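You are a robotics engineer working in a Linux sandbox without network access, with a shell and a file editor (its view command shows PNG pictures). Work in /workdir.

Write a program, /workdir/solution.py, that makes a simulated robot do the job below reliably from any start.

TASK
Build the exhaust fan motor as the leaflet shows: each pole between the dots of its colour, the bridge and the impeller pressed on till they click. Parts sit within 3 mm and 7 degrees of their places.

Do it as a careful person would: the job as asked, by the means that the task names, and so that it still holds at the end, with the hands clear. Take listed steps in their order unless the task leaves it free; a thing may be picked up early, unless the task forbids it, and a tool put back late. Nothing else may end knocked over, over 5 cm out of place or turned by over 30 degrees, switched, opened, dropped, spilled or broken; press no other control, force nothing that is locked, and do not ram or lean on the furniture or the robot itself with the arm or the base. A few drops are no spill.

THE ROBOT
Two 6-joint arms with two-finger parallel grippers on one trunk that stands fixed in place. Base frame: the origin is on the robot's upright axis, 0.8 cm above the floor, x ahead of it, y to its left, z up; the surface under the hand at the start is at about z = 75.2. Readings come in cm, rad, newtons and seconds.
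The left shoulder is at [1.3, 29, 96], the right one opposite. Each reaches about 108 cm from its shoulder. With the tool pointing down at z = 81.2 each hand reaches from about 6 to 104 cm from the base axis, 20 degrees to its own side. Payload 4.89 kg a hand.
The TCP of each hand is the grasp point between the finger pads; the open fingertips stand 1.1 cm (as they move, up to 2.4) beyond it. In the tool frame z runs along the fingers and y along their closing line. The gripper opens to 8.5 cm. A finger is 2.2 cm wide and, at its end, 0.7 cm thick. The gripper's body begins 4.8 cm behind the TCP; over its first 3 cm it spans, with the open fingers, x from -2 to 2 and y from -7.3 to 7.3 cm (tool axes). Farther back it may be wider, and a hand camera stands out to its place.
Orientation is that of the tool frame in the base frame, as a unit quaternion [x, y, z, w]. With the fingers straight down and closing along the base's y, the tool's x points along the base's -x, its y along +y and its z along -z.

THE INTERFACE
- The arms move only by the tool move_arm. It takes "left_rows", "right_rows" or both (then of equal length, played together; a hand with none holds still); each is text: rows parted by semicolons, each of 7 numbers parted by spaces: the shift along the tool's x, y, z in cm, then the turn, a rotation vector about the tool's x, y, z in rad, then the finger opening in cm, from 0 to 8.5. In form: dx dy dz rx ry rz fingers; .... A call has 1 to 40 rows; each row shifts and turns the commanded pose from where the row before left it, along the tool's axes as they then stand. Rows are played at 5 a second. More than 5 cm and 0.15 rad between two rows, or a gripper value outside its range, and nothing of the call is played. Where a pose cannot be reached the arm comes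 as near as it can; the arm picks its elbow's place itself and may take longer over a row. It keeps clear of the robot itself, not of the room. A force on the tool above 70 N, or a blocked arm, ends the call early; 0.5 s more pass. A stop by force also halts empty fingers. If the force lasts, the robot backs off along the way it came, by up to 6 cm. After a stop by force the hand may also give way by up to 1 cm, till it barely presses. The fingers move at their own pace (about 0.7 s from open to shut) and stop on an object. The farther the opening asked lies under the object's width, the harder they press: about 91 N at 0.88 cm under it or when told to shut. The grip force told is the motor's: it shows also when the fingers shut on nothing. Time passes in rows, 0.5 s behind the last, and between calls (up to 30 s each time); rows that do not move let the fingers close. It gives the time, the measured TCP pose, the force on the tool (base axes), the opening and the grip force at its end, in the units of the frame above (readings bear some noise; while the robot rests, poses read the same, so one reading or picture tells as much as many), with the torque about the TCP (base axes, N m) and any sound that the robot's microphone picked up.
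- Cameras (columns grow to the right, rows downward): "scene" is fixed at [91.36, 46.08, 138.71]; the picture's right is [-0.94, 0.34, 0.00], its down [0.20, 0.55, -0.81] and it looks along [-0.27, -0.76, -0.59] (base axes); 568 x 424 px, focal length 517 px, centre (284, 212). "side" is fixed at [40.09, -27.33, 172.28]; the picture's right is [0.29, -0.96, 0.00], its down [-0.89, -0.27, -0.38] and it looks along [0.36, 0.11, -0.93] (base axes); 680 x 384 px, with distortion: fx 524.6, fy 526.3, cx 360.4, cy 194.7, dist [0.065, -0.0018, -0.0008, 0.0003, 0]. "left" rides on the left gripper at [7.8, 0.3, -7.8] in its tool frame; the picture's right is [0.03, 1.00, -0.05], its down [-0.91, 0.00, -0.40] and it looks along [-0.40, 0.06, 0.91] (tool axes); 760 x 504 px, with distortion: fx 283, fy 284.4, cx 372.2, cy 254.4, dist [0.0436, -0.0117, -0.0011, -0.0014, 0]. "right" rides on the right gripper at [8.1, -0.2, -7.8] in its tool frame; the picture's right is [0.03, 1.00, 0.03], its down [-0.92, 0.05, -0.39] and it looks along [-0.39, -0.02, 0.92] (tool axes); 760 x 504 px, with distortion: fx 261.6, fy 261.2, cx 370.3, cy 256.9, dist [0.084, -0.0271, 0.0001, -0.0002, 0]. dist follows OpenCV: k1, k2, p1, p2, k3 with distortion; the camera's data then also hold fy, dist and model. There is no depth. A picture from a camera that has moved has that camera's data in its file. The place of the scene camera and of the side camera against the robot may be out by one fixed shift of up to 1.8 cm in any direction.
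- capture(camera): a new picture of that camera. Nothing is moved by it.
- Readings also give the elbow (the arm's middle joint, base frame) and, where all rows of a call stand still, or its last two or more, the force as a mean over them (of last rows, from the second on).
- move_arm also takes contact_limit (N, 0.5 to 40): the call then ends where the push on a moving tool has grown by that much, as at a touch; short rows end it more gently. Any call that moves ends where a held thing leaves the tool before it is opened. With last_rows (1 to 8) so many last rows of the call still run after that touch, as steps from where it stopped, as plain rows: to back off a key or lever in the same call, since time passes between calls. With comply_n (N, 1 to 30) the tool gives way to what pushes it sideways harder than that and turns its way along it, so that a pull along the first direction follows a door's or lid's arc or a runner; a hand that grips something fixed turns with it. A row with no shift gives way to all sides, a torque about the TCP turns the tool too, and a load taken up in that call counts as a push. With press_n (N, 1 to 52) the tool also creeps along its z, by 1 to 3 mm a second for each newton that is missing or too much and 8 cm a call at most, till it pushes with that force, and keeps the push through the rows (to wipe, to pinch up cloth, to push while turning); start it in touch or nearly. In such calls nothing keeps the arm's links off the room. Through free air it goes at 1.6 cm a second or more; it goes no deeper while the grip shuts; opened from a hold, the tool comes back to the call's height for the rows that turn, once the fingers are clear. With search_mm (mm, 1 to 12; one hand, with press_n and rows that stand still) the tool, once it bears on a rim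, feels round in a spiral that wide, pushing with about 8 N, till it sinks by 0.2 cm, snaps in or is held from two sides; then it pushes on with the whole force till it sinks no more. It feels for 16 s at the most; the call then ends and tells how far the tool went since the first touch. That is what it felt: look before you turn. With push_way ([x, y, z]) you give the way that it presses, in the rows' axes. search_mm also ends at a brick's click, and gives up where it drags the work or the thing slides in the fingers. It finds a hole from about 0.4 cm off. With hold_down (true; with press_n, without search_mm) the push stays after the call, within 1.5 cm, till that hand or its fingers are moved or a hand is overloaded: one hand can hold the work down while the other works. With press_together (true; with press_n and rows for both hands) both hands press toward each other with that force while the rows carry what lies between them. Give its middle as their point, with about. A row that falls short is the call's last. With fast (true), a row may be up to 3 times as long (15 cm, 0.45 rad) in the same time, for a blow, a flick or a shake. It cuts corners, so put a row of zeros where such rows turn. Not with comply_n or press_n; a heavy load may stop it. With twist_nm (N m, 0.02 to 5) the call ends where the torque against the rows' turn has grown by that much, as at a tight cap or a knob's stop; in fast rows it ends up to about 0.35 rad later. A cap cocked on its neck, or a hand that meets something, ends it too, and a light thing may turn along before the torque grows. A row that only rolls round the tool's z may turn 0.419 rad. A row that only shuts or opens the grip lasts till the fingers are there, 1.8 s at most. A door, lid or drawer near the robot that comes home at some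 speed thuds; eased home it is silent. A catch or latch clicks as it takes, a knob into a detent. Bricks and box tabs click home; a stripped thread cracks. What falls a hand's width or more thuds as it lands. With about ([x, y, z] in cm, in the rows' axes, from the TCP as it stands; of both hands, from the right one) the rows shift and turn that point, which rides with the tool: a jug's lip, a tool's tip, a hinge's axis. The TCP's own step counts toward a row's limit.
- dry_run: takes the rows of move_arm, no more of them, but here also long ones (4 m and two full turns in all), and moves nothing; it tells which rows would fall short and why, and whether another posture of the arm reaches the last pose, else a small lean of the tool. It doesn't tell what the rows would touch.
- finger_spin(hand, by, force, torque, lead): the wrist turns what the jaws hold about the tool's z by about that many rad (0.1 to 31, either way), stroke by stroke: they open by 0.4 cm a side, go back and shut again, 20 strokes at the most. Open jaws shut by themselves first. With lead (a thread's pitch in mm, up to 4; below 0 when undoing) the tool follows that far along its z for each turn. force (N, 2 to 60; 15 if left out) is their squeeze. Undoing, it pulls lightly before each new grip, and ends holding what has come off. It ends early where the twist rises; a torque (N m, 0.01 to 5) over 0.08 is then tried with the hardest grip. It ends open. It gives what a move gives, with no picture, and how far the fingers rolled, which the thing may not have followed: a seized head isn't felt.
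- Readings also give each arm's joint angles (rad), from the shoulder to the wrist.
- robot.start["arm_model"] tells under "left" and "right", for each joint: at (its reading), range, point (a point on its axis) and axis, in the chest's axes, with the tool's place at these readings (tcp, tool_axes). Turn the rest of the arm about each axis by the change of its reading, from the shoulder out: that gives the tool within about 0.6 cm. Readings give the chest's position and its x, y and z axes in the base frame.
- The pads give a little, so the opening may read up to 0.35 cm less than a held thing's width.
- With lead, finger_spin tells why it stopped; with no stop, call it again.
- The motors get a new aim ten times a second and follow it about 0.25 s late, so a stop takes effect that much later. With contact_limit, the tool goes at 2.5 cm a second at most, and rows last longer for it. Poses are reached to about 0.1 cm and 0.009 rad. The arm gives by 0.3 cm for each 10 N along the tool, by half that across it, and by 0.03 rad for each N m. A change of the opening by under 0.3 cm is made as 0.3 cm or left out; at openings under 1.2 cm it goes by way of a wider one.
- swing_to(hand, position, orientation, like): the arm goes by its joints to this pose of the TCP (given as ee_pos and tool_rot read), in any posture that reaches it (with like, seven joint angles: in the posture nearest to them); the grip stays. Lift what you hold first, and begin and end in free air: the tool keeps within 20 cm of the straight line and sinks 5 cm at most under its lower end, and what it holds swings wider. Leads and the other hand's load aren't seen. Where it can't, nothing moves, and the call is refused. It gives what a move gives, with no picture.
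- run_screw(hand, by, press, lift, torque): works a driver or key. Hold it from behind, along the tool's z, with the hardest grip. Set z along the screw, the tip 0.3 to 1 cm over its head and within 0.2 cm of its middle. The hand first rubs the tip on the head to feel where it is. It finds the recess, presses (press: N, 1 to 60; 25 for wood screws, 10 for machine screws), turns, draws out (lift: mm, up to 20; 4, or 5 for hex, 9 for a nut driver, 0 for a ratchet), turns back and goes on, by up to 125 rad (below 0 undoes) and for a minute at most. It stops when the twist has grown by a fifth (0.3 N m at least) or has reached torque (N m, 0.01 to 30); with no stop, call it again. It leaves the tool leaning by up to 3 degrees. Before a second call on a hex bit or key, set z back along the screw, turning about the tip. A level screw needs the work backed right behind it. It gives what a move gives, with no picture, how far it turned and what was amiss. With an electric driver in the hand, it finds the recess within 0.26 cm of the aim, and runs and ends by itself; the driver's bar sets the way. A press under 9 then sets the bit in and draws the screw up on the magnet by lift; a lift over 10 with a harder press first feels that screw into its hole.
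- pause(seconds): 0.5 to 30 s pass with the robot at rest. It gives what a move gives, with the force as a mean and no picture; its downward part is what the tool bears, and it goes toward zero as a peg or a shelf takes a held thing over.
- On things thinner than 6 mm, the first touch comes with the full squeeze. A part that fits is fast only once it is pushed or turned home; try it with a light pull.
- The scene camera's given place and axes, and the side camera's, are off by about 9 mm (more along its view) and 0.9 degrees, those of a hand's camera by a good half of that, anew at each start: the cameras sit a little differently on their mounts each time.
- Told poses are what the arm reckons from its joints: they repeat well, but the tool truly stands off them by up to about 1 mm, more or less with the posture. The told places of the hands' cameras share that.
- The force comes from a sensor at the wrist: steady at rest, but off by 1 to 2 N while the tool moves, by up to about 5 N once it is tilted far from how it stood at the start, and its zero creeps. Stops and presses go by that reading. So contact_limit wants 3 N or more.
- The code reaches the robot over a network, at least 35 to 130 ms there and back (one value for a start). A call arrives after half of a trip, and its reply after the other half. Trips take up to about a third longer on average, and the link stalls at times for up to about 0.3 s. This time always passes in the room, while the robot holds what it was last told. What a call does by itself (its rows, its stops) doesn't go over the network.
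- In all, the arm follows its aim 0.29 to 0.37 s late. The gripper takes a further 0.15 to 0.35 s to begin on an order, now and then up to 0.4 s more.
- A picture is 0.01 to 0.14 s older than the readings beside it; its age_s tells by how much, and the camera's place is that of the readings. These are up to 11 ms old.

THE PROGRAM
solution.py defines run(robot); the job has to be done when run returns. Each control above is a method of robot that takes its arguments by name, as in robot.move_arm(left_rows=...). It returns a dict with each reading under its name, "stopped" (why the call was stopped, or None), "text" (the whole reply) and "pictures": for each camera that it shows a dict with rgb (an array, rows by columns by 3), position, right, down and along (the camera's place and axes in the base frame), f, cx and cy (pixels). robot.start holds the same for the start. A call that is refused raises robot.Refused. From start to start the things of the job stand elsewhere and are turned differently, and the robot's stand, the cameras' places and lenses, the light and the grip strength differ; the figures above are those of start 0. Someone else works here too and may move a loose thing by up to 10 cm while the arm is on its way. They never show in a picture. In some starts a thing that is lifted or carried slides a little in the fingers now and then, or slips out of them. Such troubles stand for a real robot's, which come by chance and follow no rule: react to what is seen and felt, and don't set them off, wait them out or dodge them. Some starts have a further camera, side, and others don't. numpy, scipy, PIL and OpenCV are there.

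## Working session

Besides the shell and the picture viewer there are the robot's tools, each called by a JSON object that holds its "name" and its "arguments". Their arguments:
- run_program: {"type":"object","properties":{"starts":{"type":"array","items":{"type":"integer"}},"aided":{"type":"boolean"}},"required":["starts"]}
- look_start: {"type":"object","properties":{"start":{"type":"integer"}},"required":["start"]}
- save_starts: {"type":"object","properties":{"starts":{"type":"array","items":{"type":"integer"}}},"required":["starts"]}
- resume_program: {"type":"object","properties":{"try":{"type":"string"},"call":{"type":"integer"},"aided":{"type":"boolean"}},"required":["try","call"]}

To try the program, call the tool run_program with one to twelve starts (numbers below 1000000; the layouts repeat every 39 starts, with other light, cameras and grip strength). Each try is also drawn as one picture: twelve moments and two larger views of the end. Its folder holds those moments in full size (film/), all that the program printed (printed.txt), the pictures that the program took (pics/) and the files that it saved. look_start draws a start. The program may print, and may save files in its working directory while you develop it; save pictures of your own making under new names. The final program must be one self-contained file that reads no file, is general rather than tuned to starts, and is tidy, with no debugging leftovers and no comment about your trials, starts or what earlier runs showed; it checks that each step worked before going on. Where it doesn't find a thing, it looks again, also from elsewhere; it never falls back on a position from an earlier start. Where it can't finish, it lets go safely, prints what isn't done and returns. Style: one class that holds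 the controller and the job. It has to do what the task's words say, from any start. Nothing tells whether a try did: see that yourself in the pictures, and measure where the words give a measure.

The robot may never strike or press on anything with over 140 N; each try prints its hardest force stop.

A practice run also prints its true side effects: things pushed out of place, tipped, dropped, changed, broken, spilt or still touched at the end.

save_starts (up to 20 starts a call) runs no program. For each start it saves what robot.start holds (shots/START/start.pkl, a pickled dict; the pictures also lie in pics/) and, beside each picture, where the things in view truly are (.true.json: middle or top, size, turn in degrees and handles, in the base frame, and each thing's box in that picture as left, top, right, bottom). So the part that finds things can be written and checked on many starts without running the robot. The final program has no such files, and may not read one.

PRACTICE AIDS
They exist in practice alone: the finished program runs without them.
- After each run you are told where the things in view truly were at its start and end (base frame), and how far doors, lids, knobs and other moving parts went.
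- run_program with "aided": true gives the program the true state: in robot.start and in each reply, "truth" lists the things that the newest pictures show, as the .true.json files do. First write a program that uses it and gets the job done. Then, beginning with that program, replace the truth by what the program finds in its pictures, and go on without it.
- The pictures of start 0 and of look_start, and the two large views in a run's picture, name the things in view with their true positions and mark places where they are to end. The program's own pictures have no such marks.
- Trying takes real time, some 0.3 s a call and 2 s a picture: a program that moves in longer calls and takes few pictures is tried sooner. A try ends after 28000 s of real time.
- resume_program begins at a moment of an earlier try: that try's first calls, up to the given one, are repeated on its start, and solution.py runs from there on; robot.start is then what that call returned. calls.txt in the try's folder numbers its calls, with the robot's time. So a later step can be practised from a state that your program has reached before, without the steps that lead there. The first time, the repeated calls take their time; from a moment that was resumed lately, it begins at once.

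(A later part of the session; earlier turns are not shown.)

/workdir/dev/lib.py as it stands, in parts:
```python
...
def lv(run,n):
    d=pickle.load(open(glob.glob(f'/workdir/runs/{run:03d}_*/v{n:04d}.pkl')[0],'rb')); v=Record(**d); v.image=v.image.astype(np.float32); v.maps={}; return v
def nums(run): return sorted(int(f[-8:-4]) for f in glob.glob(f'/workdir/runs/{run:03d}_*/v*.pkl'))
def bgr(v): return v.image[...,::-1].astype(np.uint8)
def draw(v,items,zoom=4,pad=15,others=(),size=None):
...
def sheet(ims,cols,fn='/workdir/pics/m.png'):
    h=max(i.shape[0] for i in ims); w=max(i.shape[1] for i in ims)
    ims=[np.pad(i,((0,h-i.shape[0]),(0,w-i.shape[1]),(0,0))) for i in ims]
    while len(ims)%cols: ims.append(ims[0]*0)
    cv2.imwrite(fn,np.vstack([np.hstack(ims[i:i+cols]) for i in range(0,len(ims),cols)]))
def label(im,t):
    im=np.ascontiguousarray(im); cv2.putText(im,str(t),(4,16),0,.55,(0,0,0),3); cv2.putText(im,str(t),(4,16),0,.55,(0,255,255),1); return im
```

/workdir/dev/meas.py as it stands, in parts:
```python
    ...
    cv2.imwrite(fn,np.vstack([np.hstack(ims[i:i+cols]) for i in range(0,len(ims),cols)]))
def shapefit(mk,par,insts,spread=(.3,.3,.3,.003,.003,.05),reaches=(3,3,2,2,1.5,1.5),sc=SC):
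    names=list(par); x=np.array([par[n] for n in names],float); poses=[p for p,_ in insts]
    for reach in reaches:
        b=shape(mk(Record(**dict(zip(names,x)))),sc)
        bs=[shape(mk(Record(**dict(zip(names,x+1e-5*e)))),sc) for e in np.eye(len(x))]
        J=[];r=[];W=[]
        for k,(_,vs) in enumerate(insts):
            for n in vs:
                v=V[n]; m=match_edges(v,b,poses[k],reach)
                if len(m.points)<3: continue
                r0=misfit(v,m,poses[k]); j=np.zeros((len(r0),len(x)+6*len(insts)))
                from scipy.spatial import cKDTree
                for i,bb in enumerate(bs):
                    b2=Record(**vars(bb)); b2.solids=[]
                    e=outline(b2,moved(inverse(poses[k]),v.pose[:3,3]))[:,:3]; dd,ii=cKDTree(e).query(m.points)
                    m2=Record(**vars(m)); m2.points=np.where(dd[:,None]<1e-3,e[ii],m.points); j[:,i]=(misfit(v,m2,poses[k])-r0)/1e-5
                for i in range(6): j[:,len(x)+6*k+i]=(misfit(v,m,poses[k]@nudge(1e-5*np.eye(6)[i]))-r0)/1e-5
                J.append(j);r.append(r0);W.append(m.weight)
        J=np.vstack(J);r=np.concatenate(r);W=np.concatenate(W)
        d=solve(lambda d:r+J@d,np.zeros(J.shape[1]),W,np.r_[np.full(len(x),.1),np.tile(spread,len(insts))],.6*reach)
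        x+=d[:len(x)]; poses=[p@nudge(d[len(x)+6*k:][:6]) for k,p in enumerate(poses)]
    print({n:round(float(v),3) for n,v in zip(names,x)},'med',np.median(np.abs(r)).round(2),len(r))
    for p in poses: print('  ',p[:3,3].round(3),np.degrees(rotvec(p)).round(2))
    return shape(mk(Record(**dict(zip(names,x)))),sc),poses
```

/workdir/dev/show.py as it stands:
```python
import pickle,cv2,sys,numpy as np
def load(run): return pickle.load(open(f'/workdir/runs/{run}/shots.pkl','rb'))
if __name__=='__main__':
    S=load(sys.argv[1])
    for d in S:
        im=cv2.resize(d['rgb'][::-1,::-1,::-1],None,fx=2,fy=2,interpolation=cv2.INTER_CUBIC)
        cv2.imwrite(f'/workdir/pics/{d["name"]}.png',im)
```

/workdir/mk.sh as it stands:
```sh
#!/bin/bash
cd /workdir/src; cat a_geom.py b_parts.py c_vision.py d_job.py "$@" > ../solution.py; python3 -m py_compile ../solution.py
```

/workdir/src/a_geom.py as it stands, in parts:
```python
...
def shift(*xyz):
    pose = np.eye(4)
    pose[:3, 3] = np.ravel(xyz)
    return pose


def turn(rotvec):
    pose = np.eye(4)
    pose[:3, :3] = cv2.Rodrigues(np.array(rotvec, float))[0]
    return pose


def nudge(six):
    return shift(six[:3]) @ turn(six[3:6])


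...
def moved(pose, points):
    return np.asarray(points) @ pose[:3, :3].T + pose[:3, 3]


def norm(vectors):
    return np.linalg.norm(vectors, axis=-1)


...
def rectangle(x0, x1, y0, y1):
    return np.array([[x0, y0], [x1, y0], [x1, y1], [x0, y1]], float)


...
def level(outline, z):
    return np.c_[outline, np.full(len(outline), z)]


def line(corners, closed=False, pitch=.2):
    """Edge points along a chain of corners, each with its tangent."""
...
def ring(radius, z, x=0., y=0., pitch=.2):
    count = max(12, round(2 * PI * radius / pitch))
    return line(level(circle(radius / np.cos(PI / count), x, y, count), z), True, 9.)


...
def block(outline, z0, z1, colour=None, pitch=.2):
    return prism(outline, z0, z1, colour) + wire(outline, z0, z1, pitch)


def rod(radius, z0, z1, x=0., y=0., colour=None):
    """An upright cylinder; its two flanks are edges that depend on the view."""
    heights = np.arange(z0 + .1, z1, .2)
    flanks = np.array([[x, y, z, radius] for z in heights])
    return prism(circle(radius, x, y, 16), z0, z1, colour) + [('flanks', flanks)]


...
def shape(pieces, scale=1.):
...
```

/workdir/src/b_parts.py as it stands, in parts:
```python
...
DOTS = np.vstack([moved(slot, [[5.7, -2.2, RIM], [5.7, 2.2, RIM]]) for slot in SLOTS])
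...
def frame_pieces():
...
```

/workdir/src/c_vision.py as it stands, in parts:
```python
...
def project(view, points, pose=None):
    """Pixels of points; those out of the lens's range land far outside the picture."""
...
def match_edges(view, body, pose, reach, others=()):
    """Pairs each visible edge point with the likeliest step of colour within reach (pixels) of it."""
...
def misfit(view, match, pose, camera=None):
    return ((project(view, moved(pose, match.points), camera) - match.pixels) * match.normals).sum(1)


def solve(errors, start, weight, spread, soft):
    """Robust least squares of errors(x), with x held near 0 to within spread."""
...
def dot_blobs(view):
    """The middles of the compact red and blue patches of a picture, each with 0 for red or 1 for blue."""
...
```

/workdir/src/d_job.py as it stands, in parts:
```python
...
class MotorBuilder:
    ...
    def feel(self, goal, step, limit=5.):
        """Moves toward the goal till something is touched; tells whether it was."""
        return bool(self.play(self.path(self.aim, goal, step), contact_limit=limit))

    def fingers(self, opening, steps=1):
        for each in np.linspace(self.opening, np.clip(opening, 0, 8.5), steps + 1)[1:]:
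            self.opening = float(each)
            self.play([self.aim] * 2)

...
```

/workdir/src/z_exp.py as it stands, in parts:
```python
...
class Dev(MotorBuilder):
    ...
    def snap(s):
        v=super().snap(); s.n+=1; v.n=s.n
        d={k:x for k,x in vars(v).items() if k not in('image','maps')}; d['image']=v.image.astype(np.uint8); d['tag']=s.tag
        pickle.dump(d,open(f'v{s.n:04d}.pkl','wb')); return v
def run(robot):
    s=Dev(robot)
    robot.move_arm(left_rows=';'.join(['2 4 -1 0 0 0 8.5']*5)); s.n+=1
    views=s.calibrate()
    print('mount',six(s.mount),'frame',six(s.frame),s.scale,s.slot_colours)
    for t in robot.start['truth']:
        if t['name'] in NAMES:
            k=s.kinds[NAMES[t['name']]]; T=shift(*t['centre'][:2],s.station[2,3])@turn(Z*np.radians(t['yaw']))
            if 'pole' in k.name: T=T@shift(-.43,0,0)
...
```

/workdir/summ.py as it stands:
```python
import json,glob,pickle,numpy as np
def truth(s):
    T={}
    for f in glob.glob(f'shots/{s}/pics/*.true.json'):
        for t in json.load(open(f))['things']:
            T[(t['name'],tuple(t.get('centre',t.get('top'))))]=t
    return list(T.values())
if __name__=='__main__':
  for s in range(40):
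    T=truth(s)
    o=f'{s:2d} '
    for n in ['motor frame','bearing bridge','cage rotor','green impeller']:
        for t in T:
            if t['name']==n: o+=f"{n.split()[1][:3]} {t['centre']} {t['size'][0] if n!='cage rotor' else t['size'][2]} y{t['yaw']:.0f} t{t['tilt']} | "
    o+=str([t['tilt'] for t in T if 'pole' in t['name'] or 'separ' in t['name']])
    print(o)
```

View /workdir/pics/m.png

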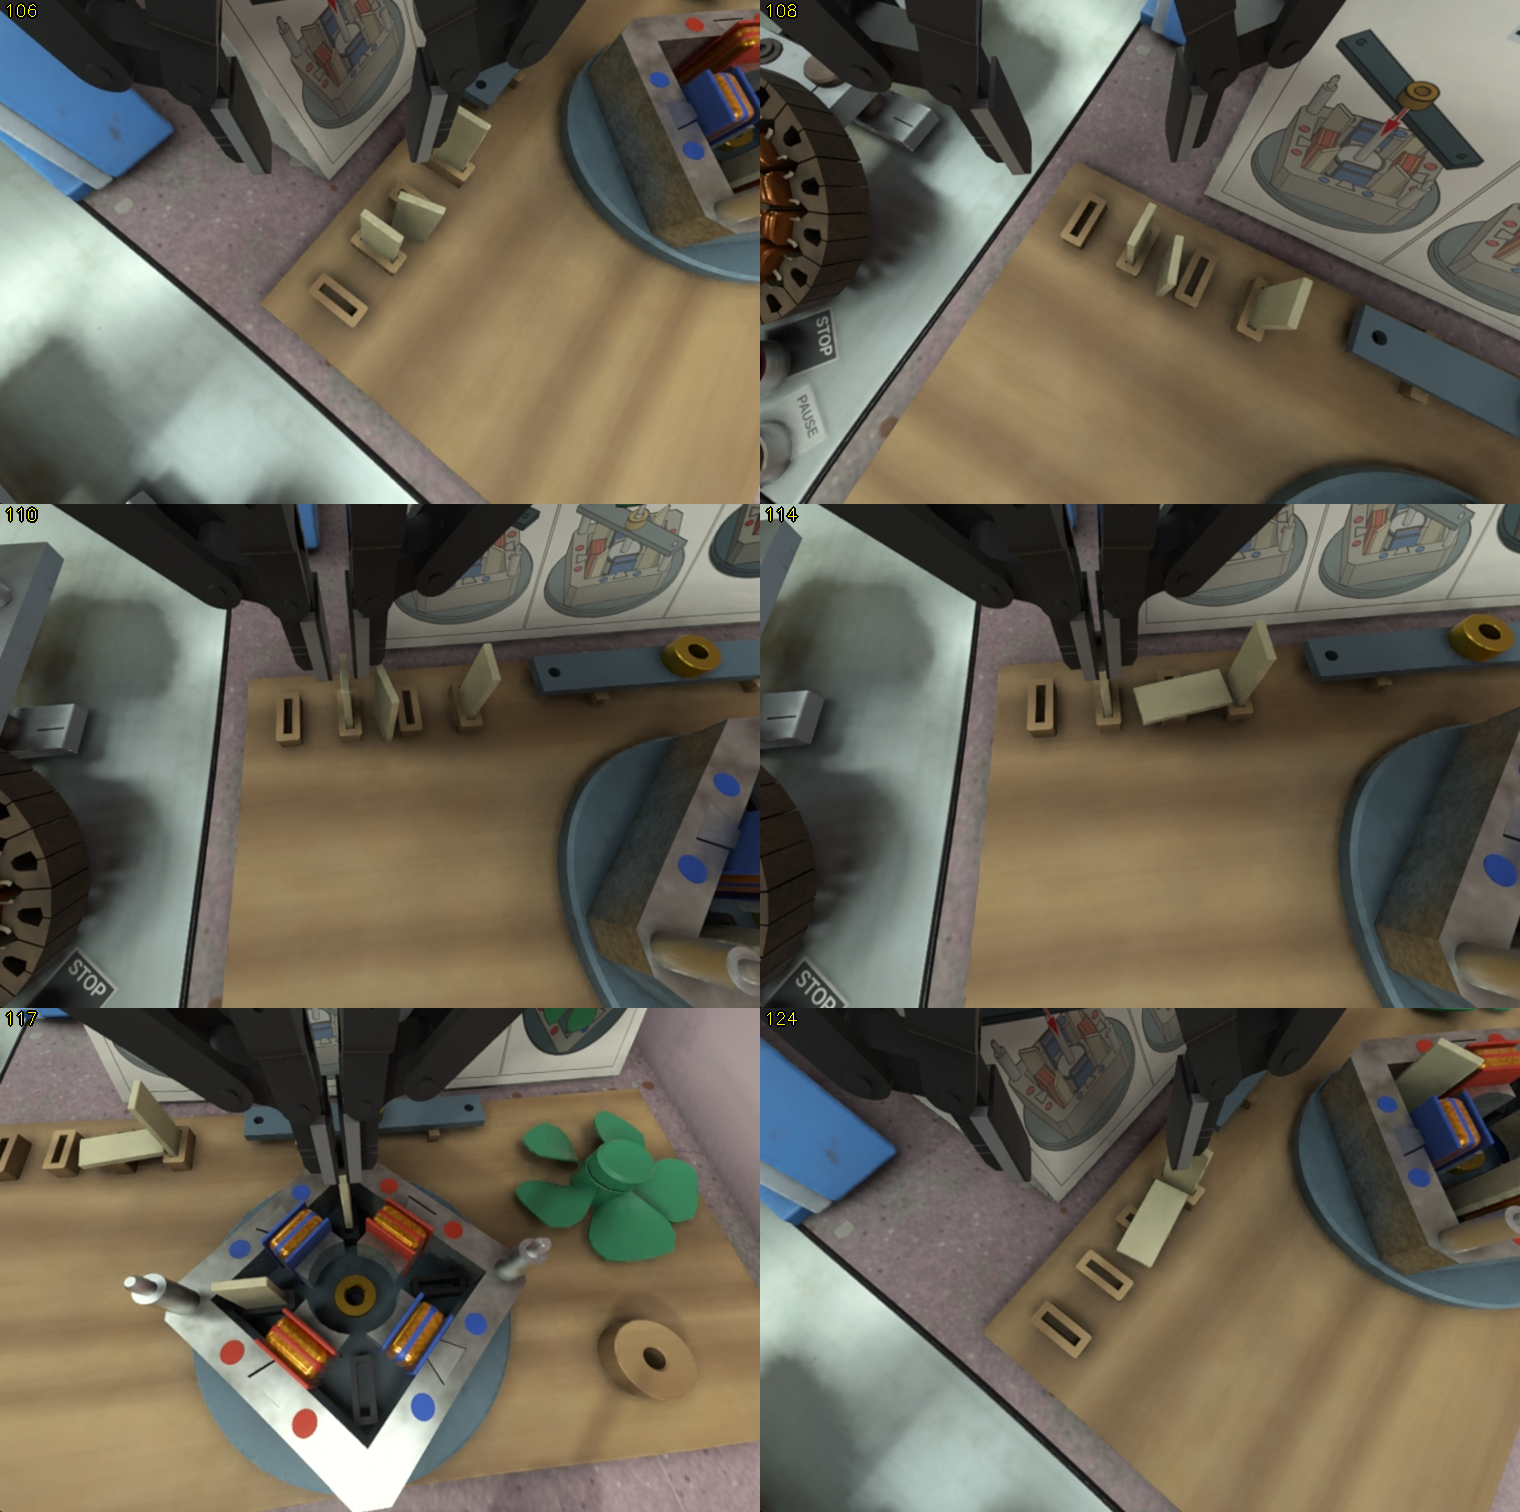

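```bash
cd /workdir && python3 - <<'EOF'
s=open('src/z_exp.py').read()
open('src/y_dev.py','w').write(s[:s.index('def run(robot)')])
open('src/z_exp.py','w').write(s[s.index('def run(robot)'):])
EOF
cat > src/z_e1.py <<'EOF'
def run(robot):
    print([k for k in robot.start])
    if 'arm_model' not in robot.start:
        robot.start['arm_model']={'right':{'point':[[1.3,-29,0]]}}; robot.start['chest position']=[0,0,96]
    s=Dev(robot); s.opening=0.99883
    s.snap()
    T=s.aim.copy(); T[:3,3]=[80.14,-15.02,83.46]
    s.feel(T,.5); s.snap()
    s.fingers(.425); print(s.state['text']); s.snap()
    s.fingers(0); print(s.state['text']); s.snap()
EOF
./mk.sh y_dev.py z_e1.py
```

```text
(no output)
```

{"name": "resume_program", "arguments": {"try": "005_start4", "call": 110, "aided": true}}

```text
start 4: the program ran to its end; ended at 203 s after 7 calls; force stops 0; side effects: ex slip1 is still touched; picture: runs/006_start4/film.png
truly, at the start (base frame, cm): red wound pole middle [62.3, -23.2, 78.7], turned -62.0 degrees; fibre separator middle [79.9, -11.5, 79.2], turned -174.0 degrees; blue wound pole middle [74.3, -12.9, 78.7], turned 90.0 degrees; fibre separator middle [80.3, -15.1, 79.2], turned -174.0 degrees; red wound pole middle [73.5, -19.2, 78.7], turned 100.0 degrees; fibre separator middle [79.7, -17.2, 79.2], turned -158.0 degrees; blue wound pole middle [60.3, -15.7, 78.7], turned -105.0 degrees; fibre separator middle [81.1, -22.4, 79.2], turned -174.0 degrees; cage rotor middle [56.3, -42.6, 80.7], turned -149.0 degrees; bearing bridge middle [84.0, -35.9, 78.3], turned -84.0 degrees; green impeller middle [78.6, -52.7, 78.2], turned -174.0 degrees; right emergency stop head middle [63.9, -2.1, 78.1], turned to -0.0 degrees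 (shut 0.0, open 45.0); right emergency stop middle [63.9, -2.1, 77.7], slid to -0.0 (shut 0.0, open 0.5); right start button middle [61.1, 0.4, 76.7], slid to -0.0 (shut 0.0, open 0.4); rusty wound stator middle [69.6, 2.3, 81.8], turned -152.0 degrees; right pause button middle [61.3, -5.4, 76.7], slid to -0.0 (shut 0.0, open 0.4)
truly, at the end (base frame, cm): red wound pole middle [73.2, -38.0, 79.9], turned -38.0 degrees; fibre separator middle [69.4, -30.7, 80.4], turned 96.0 degrees; blue wound pole middle [72.7, -32.1, 79.9], turned 52.0 degrees; fibre separator middle [80.3, -15.1, 79.2], turned -173.0 degrees; red wound pole middle [66.6, -32.7, 79.9], turned 142.0 degrees; fibre separator middle [80.4, -19.3, 77.9], turned -164.0 degrees; blue wound pole middle [67.3, -38.7, 79.9], turned -128.0 degrees; fibre separator middle [81.1, -22.4, 79.2], turned -174.0 degrees; cage rotor middle [56.3, -42.6, 80.7], turned -149.0 degrees; bearing bridge middle [84.0, -35.9, 78.3], turned -84.0 degrees; green impeller middle [78.6, -52.7, 78.2], turned -174.0 degrees; rusty wound stator middle [69.6, 2.3, 81.8], turned -152.0 degrees; right emergency stop head middle [63.9, -2.1, 78.1], turned to -0.0 degrees (shut 0.0, open 45.0); right emergency stop middle [63.9, -2.1, 77.7], slid to -0.0 (shut 0.0, open 0.5); right pause button middle [61.3, -5.4, 76.7], slid to -0.0 (shut 0.0, open 0.4); exhaust fan board middle [73.2, -35.0, 76.9], turned -84.0 degrees
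truly, parts that move: right emergency stop head turns from 0 (shut) to 45 (open) degrees: -0 at the start, -0 to -0 on the way, -0 at the end; right emergency stop slides from 0 (shut) to 5 (open) mm: -0 at the start, -0 to -0 on the way, -0 at the end; right start button slides from 0 (shut) to 4 (open) mm: -0 at the start, -0 to -0 on the way, -0 at the end; right pause button slides from 0 (shut) to 4 (open) mm: -0 at the start, -0 to -0 on the way, -0 at the end
['stopped', 'text', 'clock', 'left_ee_pos', 'left_tool_rot', 'left_ft_force', 'left_moment', 'left_grip_width', 'left_grip_force', 'left_joint angles', 'left_elbow', 'right_ee_pos', 'right_tool_rot', 'right_ft_force', 'right_moment', 'right_grip_width', 'right_grip_force', 'right_joint angles', 'right_elbow', 'chest position', 'chest axes', 'taken', 'truth', 'pictures', 'arm_model']
  #2 {'contact_limit': 5.0} at [80.15, -15.04, 83.43] F [0.1, -0.3, -0.2] M [0.03, 0.0, 0.01] g 0.96 0.0 []
clock: 201.6
left_ee_pos: [46.04, 20.81, 111.74]
left_tool_rot: [0.0, 1.0, 0.001, -0.001]
left_ft_force: [0.2, 0.1, -0.1]
left_mean force: [0.23, -0.09, -0.11]
left_moment: [-0.01, 0.01, -0.01]
left_grip_width: 8.52
left_grip_force: 0.1
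left_joint angles: [0.187, -0.138, 0.0, 1.763, 1.625, 1.571, 0.188]
left_elbow: [0.21, 42.41, 138.08]
right_ee_pos: [80.15, -15.05, 83.43]
right_tool_rot: [-0.063, 0.998, -0.002, -0.002]
right_ft_force: [0.0, 0.0, -0.2]
right_mean force: [0.02, -0.12, -0.25]
right_moment: [0.0, -0.01, 0.0]
right_grip_width: 0.41
right_grip_force: 37.9
right_joint angles: [0.18, 0.857, 0.0, 1.14, 1.993, 1.574, 0.052]
right_elbow: [37.49, -35.61, 123.78]
right joints allow a turn about the tool's z of: [2.967, -2.967]
chest position: [0.01, 0.01, 95.99]
chest axes: [[1.0, 0.0, 0.0], [0.0, 1.0, 0.0], [0.0, 0.0, 1.0]]
clock: 202.9
left_ee_pos: [46.04, 20.81, 111.74]
left_tool_rot: [0.0, 1.0, 0.001, -0.001]
left_ft_force: [0.3, 0.0, -0.1]
left_mean force: [0.24, -0.07, -0.13]
left_moment: [0.0, 0.02, 0.0]
left_grip_width: 8.52
left_grip_force: 0.0
left_joint angles: [0.187, -0.138, 0.0, 1.763, 1.625, 1.573, 0.188]
left_elbow: [0.21, 42.41, 138.08]
right_ee_pos: [80.15, -15.05, 83.43]
right_tool_rot: [-0.063, 0.998, -0.002, -0.002]
right_ft_force: [0.2, 0.0, -0.4]
right_mean force: [0.05, -0.12, -0.25]
right_moment: [-0.02, 0.02, 0.01]
right_grip_width: 0.41
right_grip_force: 37.8
right_joint angles: [0.18, 0.857, 0.0, 1.14, 1.993, 1.574, 0.052]
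right_elbow: [37.49, -35.61, 123.78]
right joints allow a turn about the tool's z of: [2.967, -2.967]
chest position: [0.01, 0.01, 95.99]
chest axes: [[1.0, 0.0, 0.0], [0.0, 1.0, 0.0], [0.0, 0.0, 1.0]]
```

```bash
cd /workdir/dev && cat > t1.py <<'EOF'
from lib import *
ims=[]
for n in nums(6):
    v=lv(6,n); im=bgr(v)[::-1,::-1][40:260,270:490]
    ims.append(label(cv2.resize(im,None,fx=3,fy=3,interpolation=cv2.INTER_CUBIC),n))
sheet(ims,2)
EOF
python3 t1.py
```

```text
(no output)
```

View /workdir/pics/m.png

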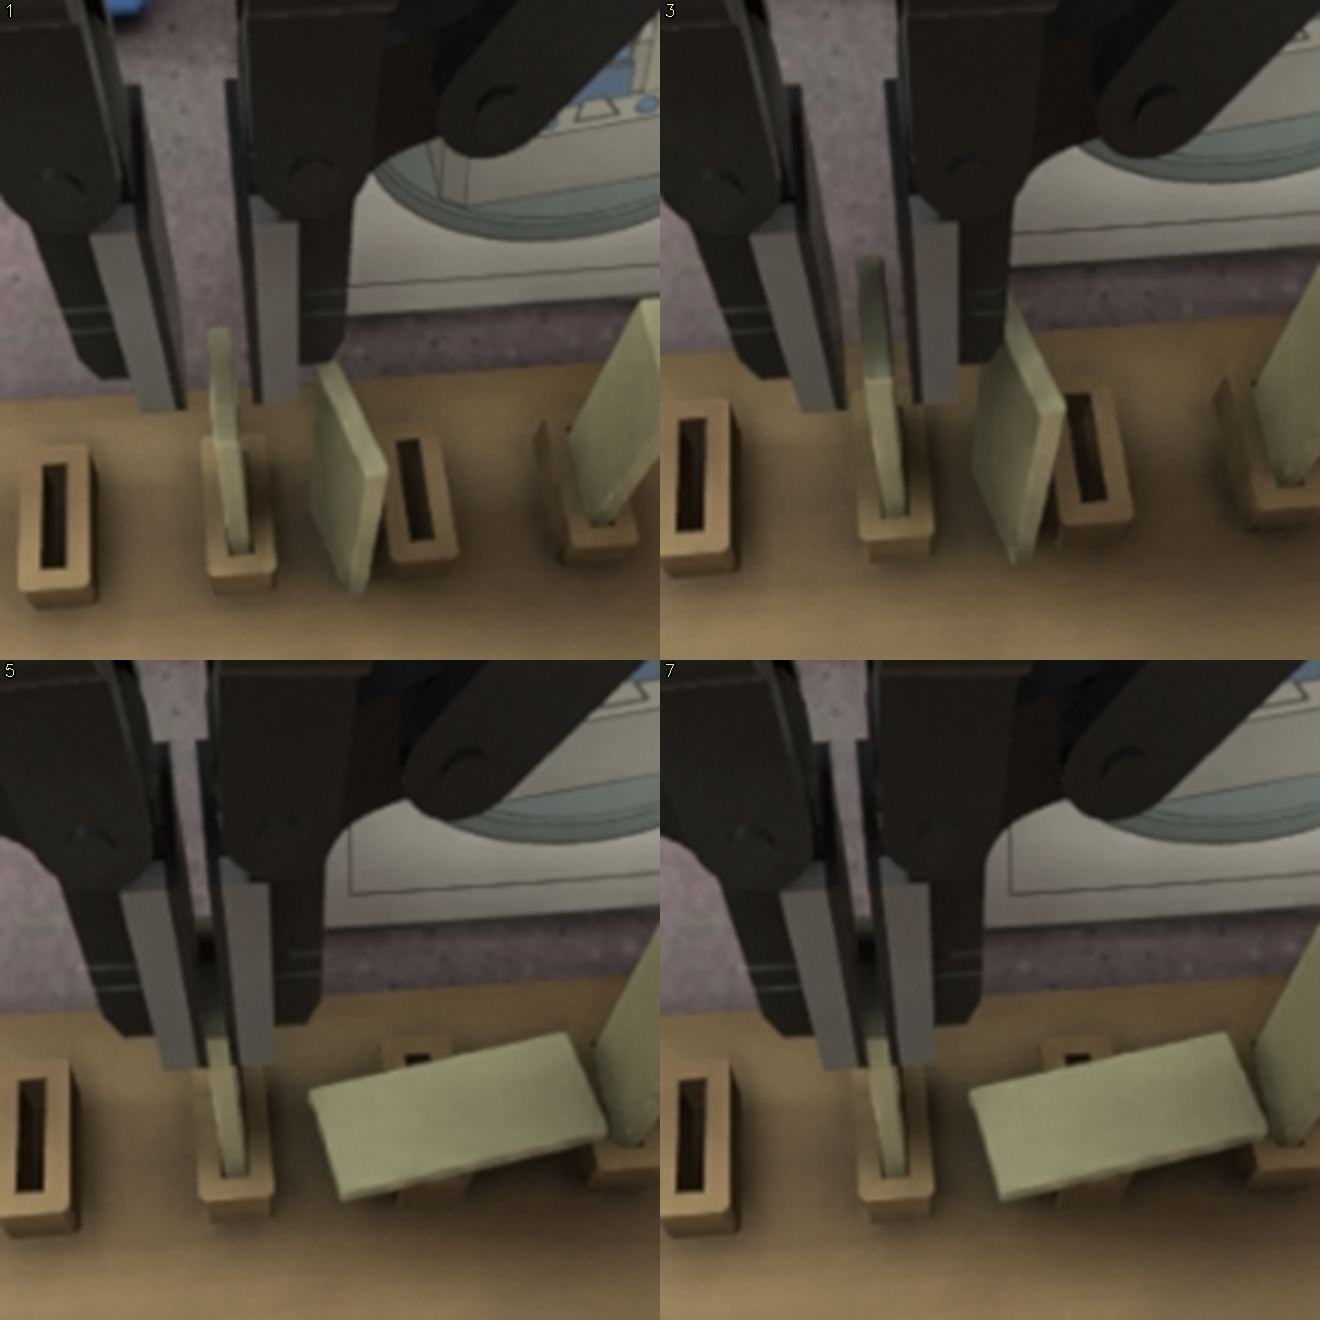

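```bash
cd /workdir/dev && cat > t2.py <<'EOF'
from lib import *
ims=[]
for s in range(40):
    im=cv2.imread(glob.glob(f'/workdir/shots/{s}/pics/*scene.png')[0]); T=json.load(open(glob.glob(f'/workdir/shots/{s}/pics/*scene.true.json')[0]))['things']
    B=np.array([t['box'] for t in T if any(k in t['name'] for k in('pole','separ','rotor','bridge','impeller')) and 'box' in t])
    lo=np.maximum(B[:,:2].min(0)-8,0).astype(int); hi=(B[:,2:].max(0)+8).astype(int)
    ims.append(label(cv2.resize(im[lo[1]:hi[1],lo[0]:hi[0]],(200,180),interpolation=cv2.INTER_AREA),s))
sheet(ims,8)
EOF
python3 t2.py; cd ..; python3 - <<'EOF'
from summ import *
for s in(3,23,31,24,35):
    print([t for t in truth(s) if 'rotor' in t['name']])
EOF
```

```text
[{'name': 'cage rotor', 'centre': [66.1, -44.9, 78.0], 'size': [4.3, 4.3, 9.5], 'yaw': -74.0, 'tilt': 90, 'foot_top_z': [75.6, 80.5], 'box': [-35, 211, 28, 278]}]
[{'name': 'cage rotor', 'centre': [56.1, -50.1, 77.4], 'size': [4.5, 4.5, 10.1], 'yaw': 60.0, 'tilt': 90, 'foot_top_z': [74.8, 80.0], 'box': [10, 181, 64, 244]}]
[{'name': 'cage rotor', 'centre': [47.2, -51.3, 77.9], 'size': [4.5, 4.5, 10.0], 'yaw': 92.0, 'tilt': 90, 'foot_top_z': [74.8, 80.9]}]
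[{'name': 'cage rotor', 'centre': [64.1, -49.5, 81.8], 'size': [4.3, 4.3, 9.6], 'yaw': -175.0, 'tilt': 0, 'foot_top_z': [77.0, 86.6], 'box': [-11, 242, 35, 279]}]
[{'name': 'cage rotor', 'centre': [60.1, -49.6, 82.1], 'size': [4.5, 4.5, 10.0], 'yaw': -179.0, 'tilt': 0, 'foot_top_z': [77.1, 87.1], 'box': [44, 208, 122, 244]}]
```

View /workdir/pics/m.png

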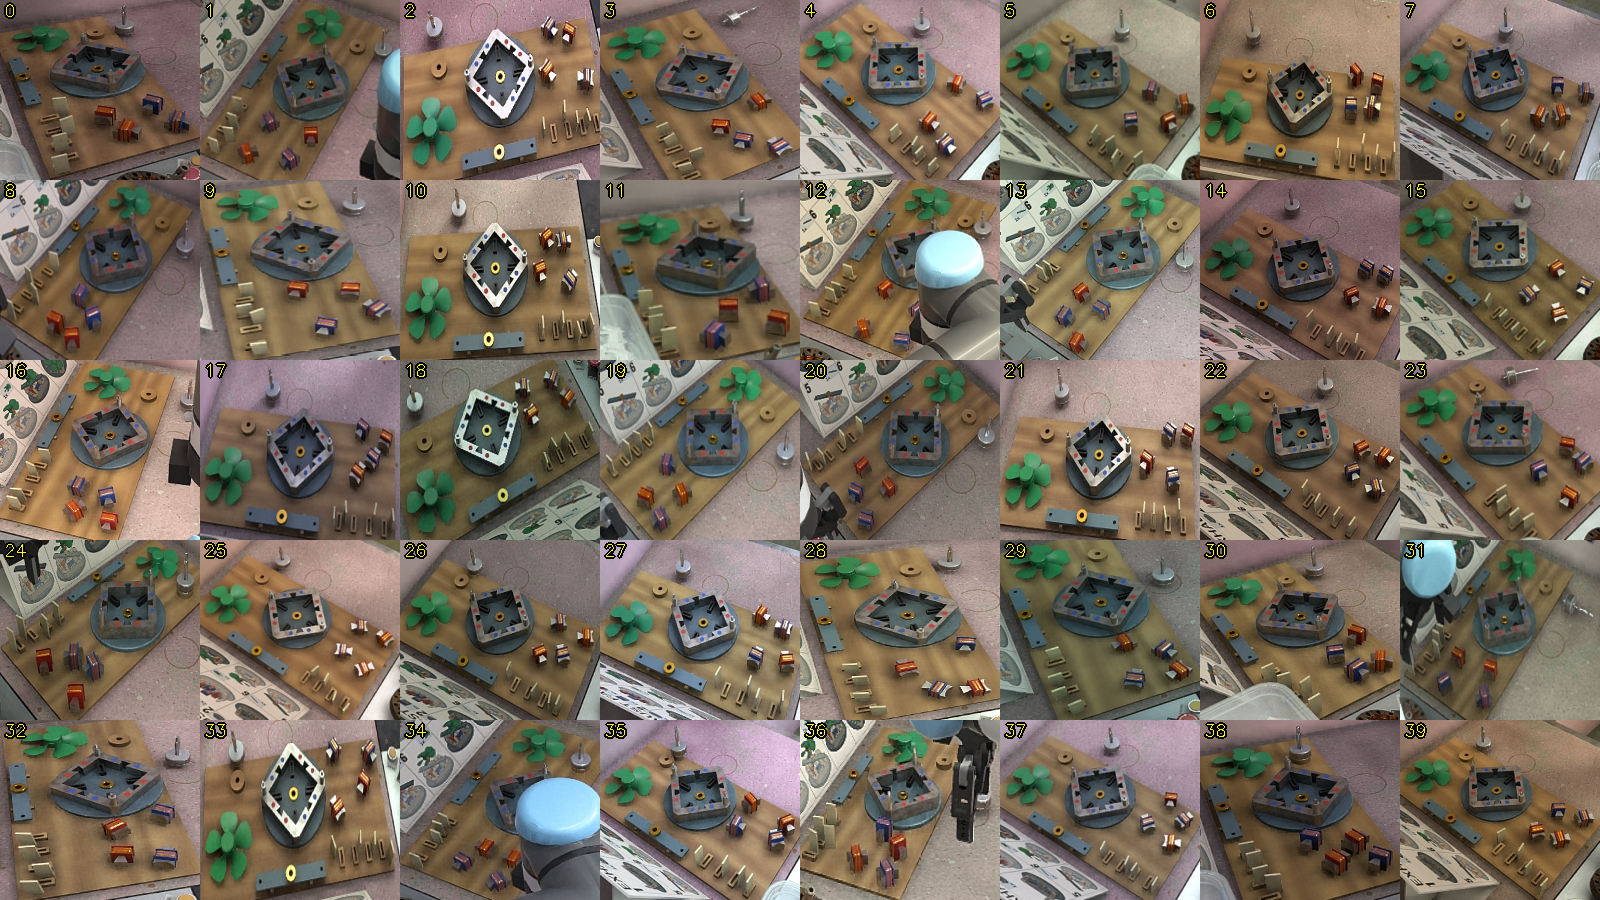

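```bash
cd /workdir; python3 - <<'EOF'
from summ import *
A=[];F=[]
for s in range(40):
    T=truth(s); f=[t for t in T if t['name']=='motor frame']; b=[t for t in T if 'bridge' in t['name']]
    if not f or not b: continue
    f=f[0]; sc=b[0]['size'][0]/17.6; a=np.radians((f['yaw']+45)%90-45); n=0
    for t in T:
        if 'separ' in t['name']:
            d=(complex(*t['centre'][:2])-complex(*f['centre'][:2]))*np.exp(-1j*a)/sc; dy=(t['yaw']-np.degrees(a)+90)%180-90
            (A if abs(dy)<1.1 else F).append((round(d.real,1),round(d.imag,1),round(dy),s))
A=np.array(A);print(len(A),len(F))
for lo,hi in((10,13.5),(13.5,17),(17,20.5),(20.5,25)):
    m=(A[:,1]>lo)&(A[:,1]<hi); print(m.sum(),np.median(A[m,:2],0),A[m,:2].std(0).round(2))
F=np.array(F);print(F.min(0),F.max(0))
EOF
cd dev; cat > t3.py <<'EOF'
from lib import *
# joint calibration on all the views of run 5 that show the empty frame
views=[lv(5,n) for n in (4,6,8,10,12,14,16,18,20,24)]
guess=shift(69.96,-35.33,76.79)@turn(Z*.107)
def cal(views,edges=True):
    def placed(x): return guess @ nudge(x[6:12]) @ np.diag([1 + x[12]] * 3 + [1])
    sight=[]
    for v in views:
        v.pose=v.told@nudge([0.212,0.094,-0.2,0,0,0]); b=dot_blobs(v); p=project(v,moved(guess,DOTS)); d=norm(p[:,None]-b[:,:2]); ok=d.min(1)<7
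        sight.append((v,np.flatnonzero(ok),b[d.argmin(1)[ok],:2]))
    spread = np.array([.5, .5, .5, .02, .02, .02, 5, 5, 5, .002, .002, .2, .1])
    def e(x): return np.r_[np.concatenate([project(v,moved(placed(x),DOTS[w]),v.told@nudge(x))-p for v,w,p in sight]).ravel(),.3*x/spread]
    r=least_squares(e,np.zeros(13),loss='soft_l1',f_scale=.5); x=r.x
    print([len(w) for _,w,_ in sight],x,np.median(abs(r.fun)).round(2),'sd',(.3*np.sqrt(np.diag(np.linalg.inv(r.jac.T@r.jac))))[[0,1,2,8,12]])
    for reach in (2.5,1.5,1.5):
        for v in views: v.pose=v.told@nudge(x)
        sized=shape(frame_pieces(),1+x[12]); M=[match_edges(v,sized,guess@nudge(x[6:12]),reach) for v in views]
        for m in M: m.points/=1+x[12]
        x=solve(lambda y:np.concatenate([misfit(v,m,placed(y),v.told@nudge(y)) for v,m in zip(views,M)]),x,.05*np.concatenate([m.weight for m in M]),spread,.7*reach)
    print('   ',x)
cal(views[1:6]);cal(views[:6]);cal(views);cal(views+[lv(5,n) for n in(27,32,45,50,63,68)])
EOF
python3 t3.py
```

```text
5 19
0 [nan nan] [nan nan]
1 [12.3 15. ] [0. 0.]
1 [11.7 20. ] [0. 0.]
3 [11.9 22.1] [0.21 1.35]
[  9.4   8.5 -16.    1. ] [13.6 23.7 18.  35. ]
[8, 8, 8, 8, 8] [ 0.223  0.102 -0.725 -0.002 -0.003  0.003  0.006 -0.004 -0.062  0.     0.    -0.001  0.014] 0.06 sd [0.062 0.043 0.288 0.054 0.013]
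    [ 0.212  0.094 -0.382 -0.002 -0.002  0.002  0.001 -0.006  0.003  0.    -0.    -0.    -0.003]
[8, 8, 8, 8, 8, 8] [ 0.174  0.091 -0.877 -0.003 -0.    -0.002  0.008 -0.004 -0.088  0.     0.     0.004  0.021] 0.06 sd [0.024 0.029 0.095 0.023 0.004]
    [ 0.195  0.071 -0.765 -0.004 -0.001 -0.001  0.006 -0.006 -0.065 -0.    -0.     0.003  0.015]
[8, 8, 8, 8, 8, 8, 0, 0, 0, 0] [ 0.174  0.091 -0.877 -0.003 -0.    -0.002  0.008 -0.004 -0.088  0.     0.     0.004  0.021] 0.06 sd [0.024 0.029 0.095 0.023 0.004]
    [ 0.177  0.102 -0.939 -0.002 -0.001 -0.002  0.008 -0.006 -0.103  0.     0.     0.004  0.023]
[8, 8, 8, 8, 8, 8, 0, 0, 0, 0, 6, 8, 6, 7, 6, 8] [ 0.18   0.105 -0.897 -0.002 -0.001 -0.003  0.008 -0.002 -0.09  -0.     0.001  0.005  0.022] 0.07 sd [0.014 0.015 0.019 0.015 0.001]
    [ 0.184  0.094 -0.931 -0.002 -0.001 -0.002  0.008 -0.002 -0.099 -0.     0.     0.004  0.023]
numpy/_core/fromnumeric.py:3860: RuntimeWarning: Mean of empty slice.
  return _methods._mean(a, axis=axis, dtype=dtype,
numpy/_core/_methods.py:136: RuntimeWarning: invalid value encountered in divide
  ret = um.true_divide(
numpy/_core/_methods.py:222: RuntimeWarning: Degrees of freedom <= 0 for slice
  ret = _var(a, axis=axis, dtype=dtype, out=out, ddof=ddof,
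numpy/_core/_methods.py:180: RuntimeWarning: invalid value encountered in divide
  arrmean = um.true_divide(arrmean, div, out=arrmean,
numpy/_core/_methods.py:211: RuntimeWarning: invalid value encountered in divide
  ret = um.true_divide(
```

```bash
cd /workdir/dev; cat > t4.py <<'EOF'
from lib import *
s=open('meas.py').read(); SC=1.0225; exec(s[s.index('def shapefit'):])
M=nudge([0.182,0.1,-0.91,-0.002,-0.001,-0.0025]); F=shift(69.96,-35.33,76.79)@turn(Z*.107)@nudge([.008,-.002,-.095,0,0,.0045])
V={n:lv(5,n) for n in nums(5)}
for v in V.values(): v.pose=v.told@M
def mk(p):
    o=[]
    for k in(0,2,3):
        y=p.y+k*p.d; o+=block(rectangle(p.x-p.l,p.x+p.l,y-p.w,y+p.w),0,p.h)+line(level(rectangle(p.x-p.sl,p.x+p.sl,y-p.sw,y+p.sw),p.h),True)
    return o
b,P=shapefit(mk,dict(x=12.2,y=11.4,d=3.6,l=1.5,w=.6,h=1.3,sl=1.2,sw=.25),[(F,[106,108,110,124,126,128,130,132,136,162,164])],spread=(.01,.01,.01,.0001,.0001,.0005),sc=SC)
def mk2(p): return rod(p.r,0,p.h,p.x,p.y)+ring(p.r,0,p.x,p.y)+ring(p.r,p.h,p.x,p.y)+ring(p.q,p.h,p.x,p.y)
b2,P2=shapefit(mk2,dict(x=-4.8,y=-15.5,r=2.1,h=1.4,q=.55),[(F,[117,119 if 119 in V else 122,146,148,150,152,45,63,185,187])],spread=(.01,.01,.01,.0001,.0001,.0005),reaches=(6,5,4,3,2,1.5),sc=SC)
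def mk3(p): return sum([block(rectangle(p.x-p.l,p.x+p.l,y-p.w,y+p.w),0,p.h) for y in(p.a,p.b)],[])
b3,P3=shapefit(mk3,dict(x=13.6,a=-6.8,b=2.8,l=1.5,w=.4,h=.8),[(F,[172,175,183,185,187,189,193,196,205])],spread=(.01,.01,.01,.0001,.0001,.0005),reaches=(6,5,4,3,2,1.5),sc=SC)
sheet([draw(V[108],[(b,P[0])],size=450),draw(V[117],[(b2,P2[0])],size=450),draw(V[187],[(b3,P3[0])],size=450)],3)
EOF
python3 t4.py
```

```text
{'x': 12.188, 'y': 11.394, 'd': 3.602, 'l': 1.574, 'w': 0.667, 'h': 0.989, 'sl': 1.165, 'sw': 0.244} med 0.26 2939
   [ 69.968 -35.331  76.694] [ 0.01 -0.    6.34]Traceback (most recent call last):
  File "/workdir/dev/t4.py", line 13, in <module>
    b2,P2=shapefit(mk2,dict(x=-4.8,y=-15.5,r=2.1,h=1.4,q=.55),[(F,[117,119 if 119 in V else 122,146,148,150,152,45,63,185,187])],spread=(.01,.01,.01,.0001,.0001,.0005),reaches=(6,5,4,3,2,1.5),sc=SC)
          ~~~~~~~~^^^^^^^^^^^^^^^^^^^^^^^^^^^^^^^^^^^^^^^^^^^^^^^^^^^^^^^^^^^^^^^^^^^^^^^^^^^^^^^^^^^^^^^^^^^^^^^^^^^^^^^^^^^^^^^^^^^^^^^^^^^^^^^^^^^^^^^^^^^^^^^^^^^^^^^^^^^^^^^^^^^^^^^^^^^^^^^^^^^^
  File "<string>", line 9, in shapefit
KeyError: 152
```

View /workdir/pics/m.png

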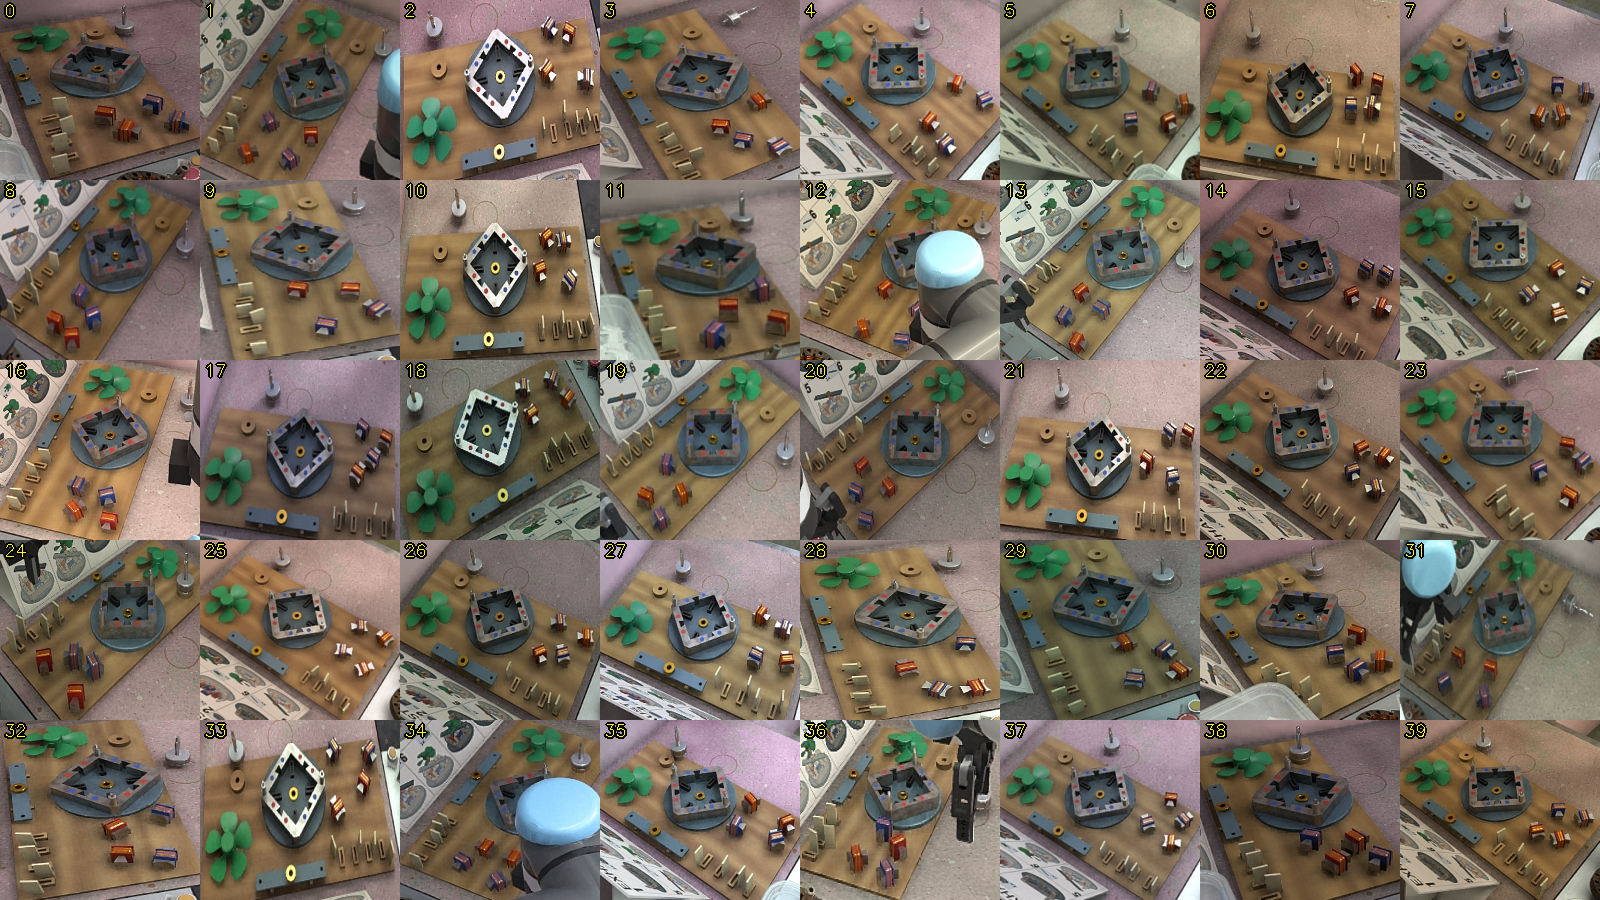

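```bash
cd /workdir/dev; sed -i 's/150,152,45/150,45/' t4.py; python3 t4.py
```

```text
{'x': 12.188, 'y': 11.394, 'd': 3.602, 'l': 1.574, 'w': 0.667, 'h': 0.989, 'sl': 1.165, 'sw': 0.244} med 0.26 2939
   [ 69.968 -35.331  76.694] [ 0.01 -0.    6.34]
{'x': -4.81, 'y': -15.482, 'r': 1.987, 'h': 1.311, 'q': 0.543} med 0.29 975
   [ 69.968 -35.331  76.711] [-0.   -0.    6.39]
{'x': 13.741, 'a': -6.988, 'b': 3.029, 'l': 1.623, 'w': 0.387, 'h': 0.726} med 0.34 629
   [ 69.969 -35.331  76.735] [ 0.   -0.    6.36]
```

```bash
cd /workdir; python3 - <<'EOF'
import pickle,numpy as np
S=[pickle.load(open(f'shots/{s}/start.pkl','rb')) for s in range(40)]
for k in('left_ee_pos','right_ee_pos','left_tool_rot','right_tool_rot'):
    A=np.array([s[k] for s in S]); print(k,A.min(0),A.max(0))
A=np.array([[s['pictures']['right']['f'],*s['pictures']['right']['rgb'].shape,*s['pictures']['right']['dist'][:2]] for s in S]); print(A.min(0),A.max(0))
from summ import *
from collections import Counter
print(Counter(t['name'] for s in range(40) for t in truth(s)))
import cv2
ims=[cv2.resize(S[s]['pictures']['left']['rgb'][::-1,::-1,::-1],(456,302)) for s in(0,2,3,11,30,38)]
cv2.imwrite('pics/m.png',np.vstack([np.hstack(ims[:3]),np.hstack(ims[3:])]))
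EOF
```

```text
left_ee_pos [ 46.8   -8.18 101.36] [ 64.43  10.55 112.1 ]
right_ee_pos [ 30.33 -61.21 101.04] [ 59.16 -30.78 113.31]
left_tool_rot [-0.002  1.    -0.001 -0.001] [0.001 1.    0.001 0.001]
right_tool_rot [-0.002  1.    -0.002 -0.003] [0.002 1.    0.001 0.002]
[ 2.281e+02  5.040e+02  7.600e+02  3.000e+00  2.060e-02 -4.370e-02] [3.176e+02 5.040e+02 7.600e+02 3.000e+00 9.710e-02 3.200e-03]
Counter({'fibre separator': 160, 'red wound pole': 80, 'blue wound pole': 80, 'cage rotor': 40, 'bearing bridge': 40, 'green impeller': 40, 'right emergency stop head': 38, 'right start button': 38, 'right emergency stop': 38, 'right pause button': 32, 'small green screwdriver': 29, 'rusty wound stator': 9, 'motor frame': 6, 'wound stator': 3, 'slot liner': 3, 'exhaust fan board': 1})
```

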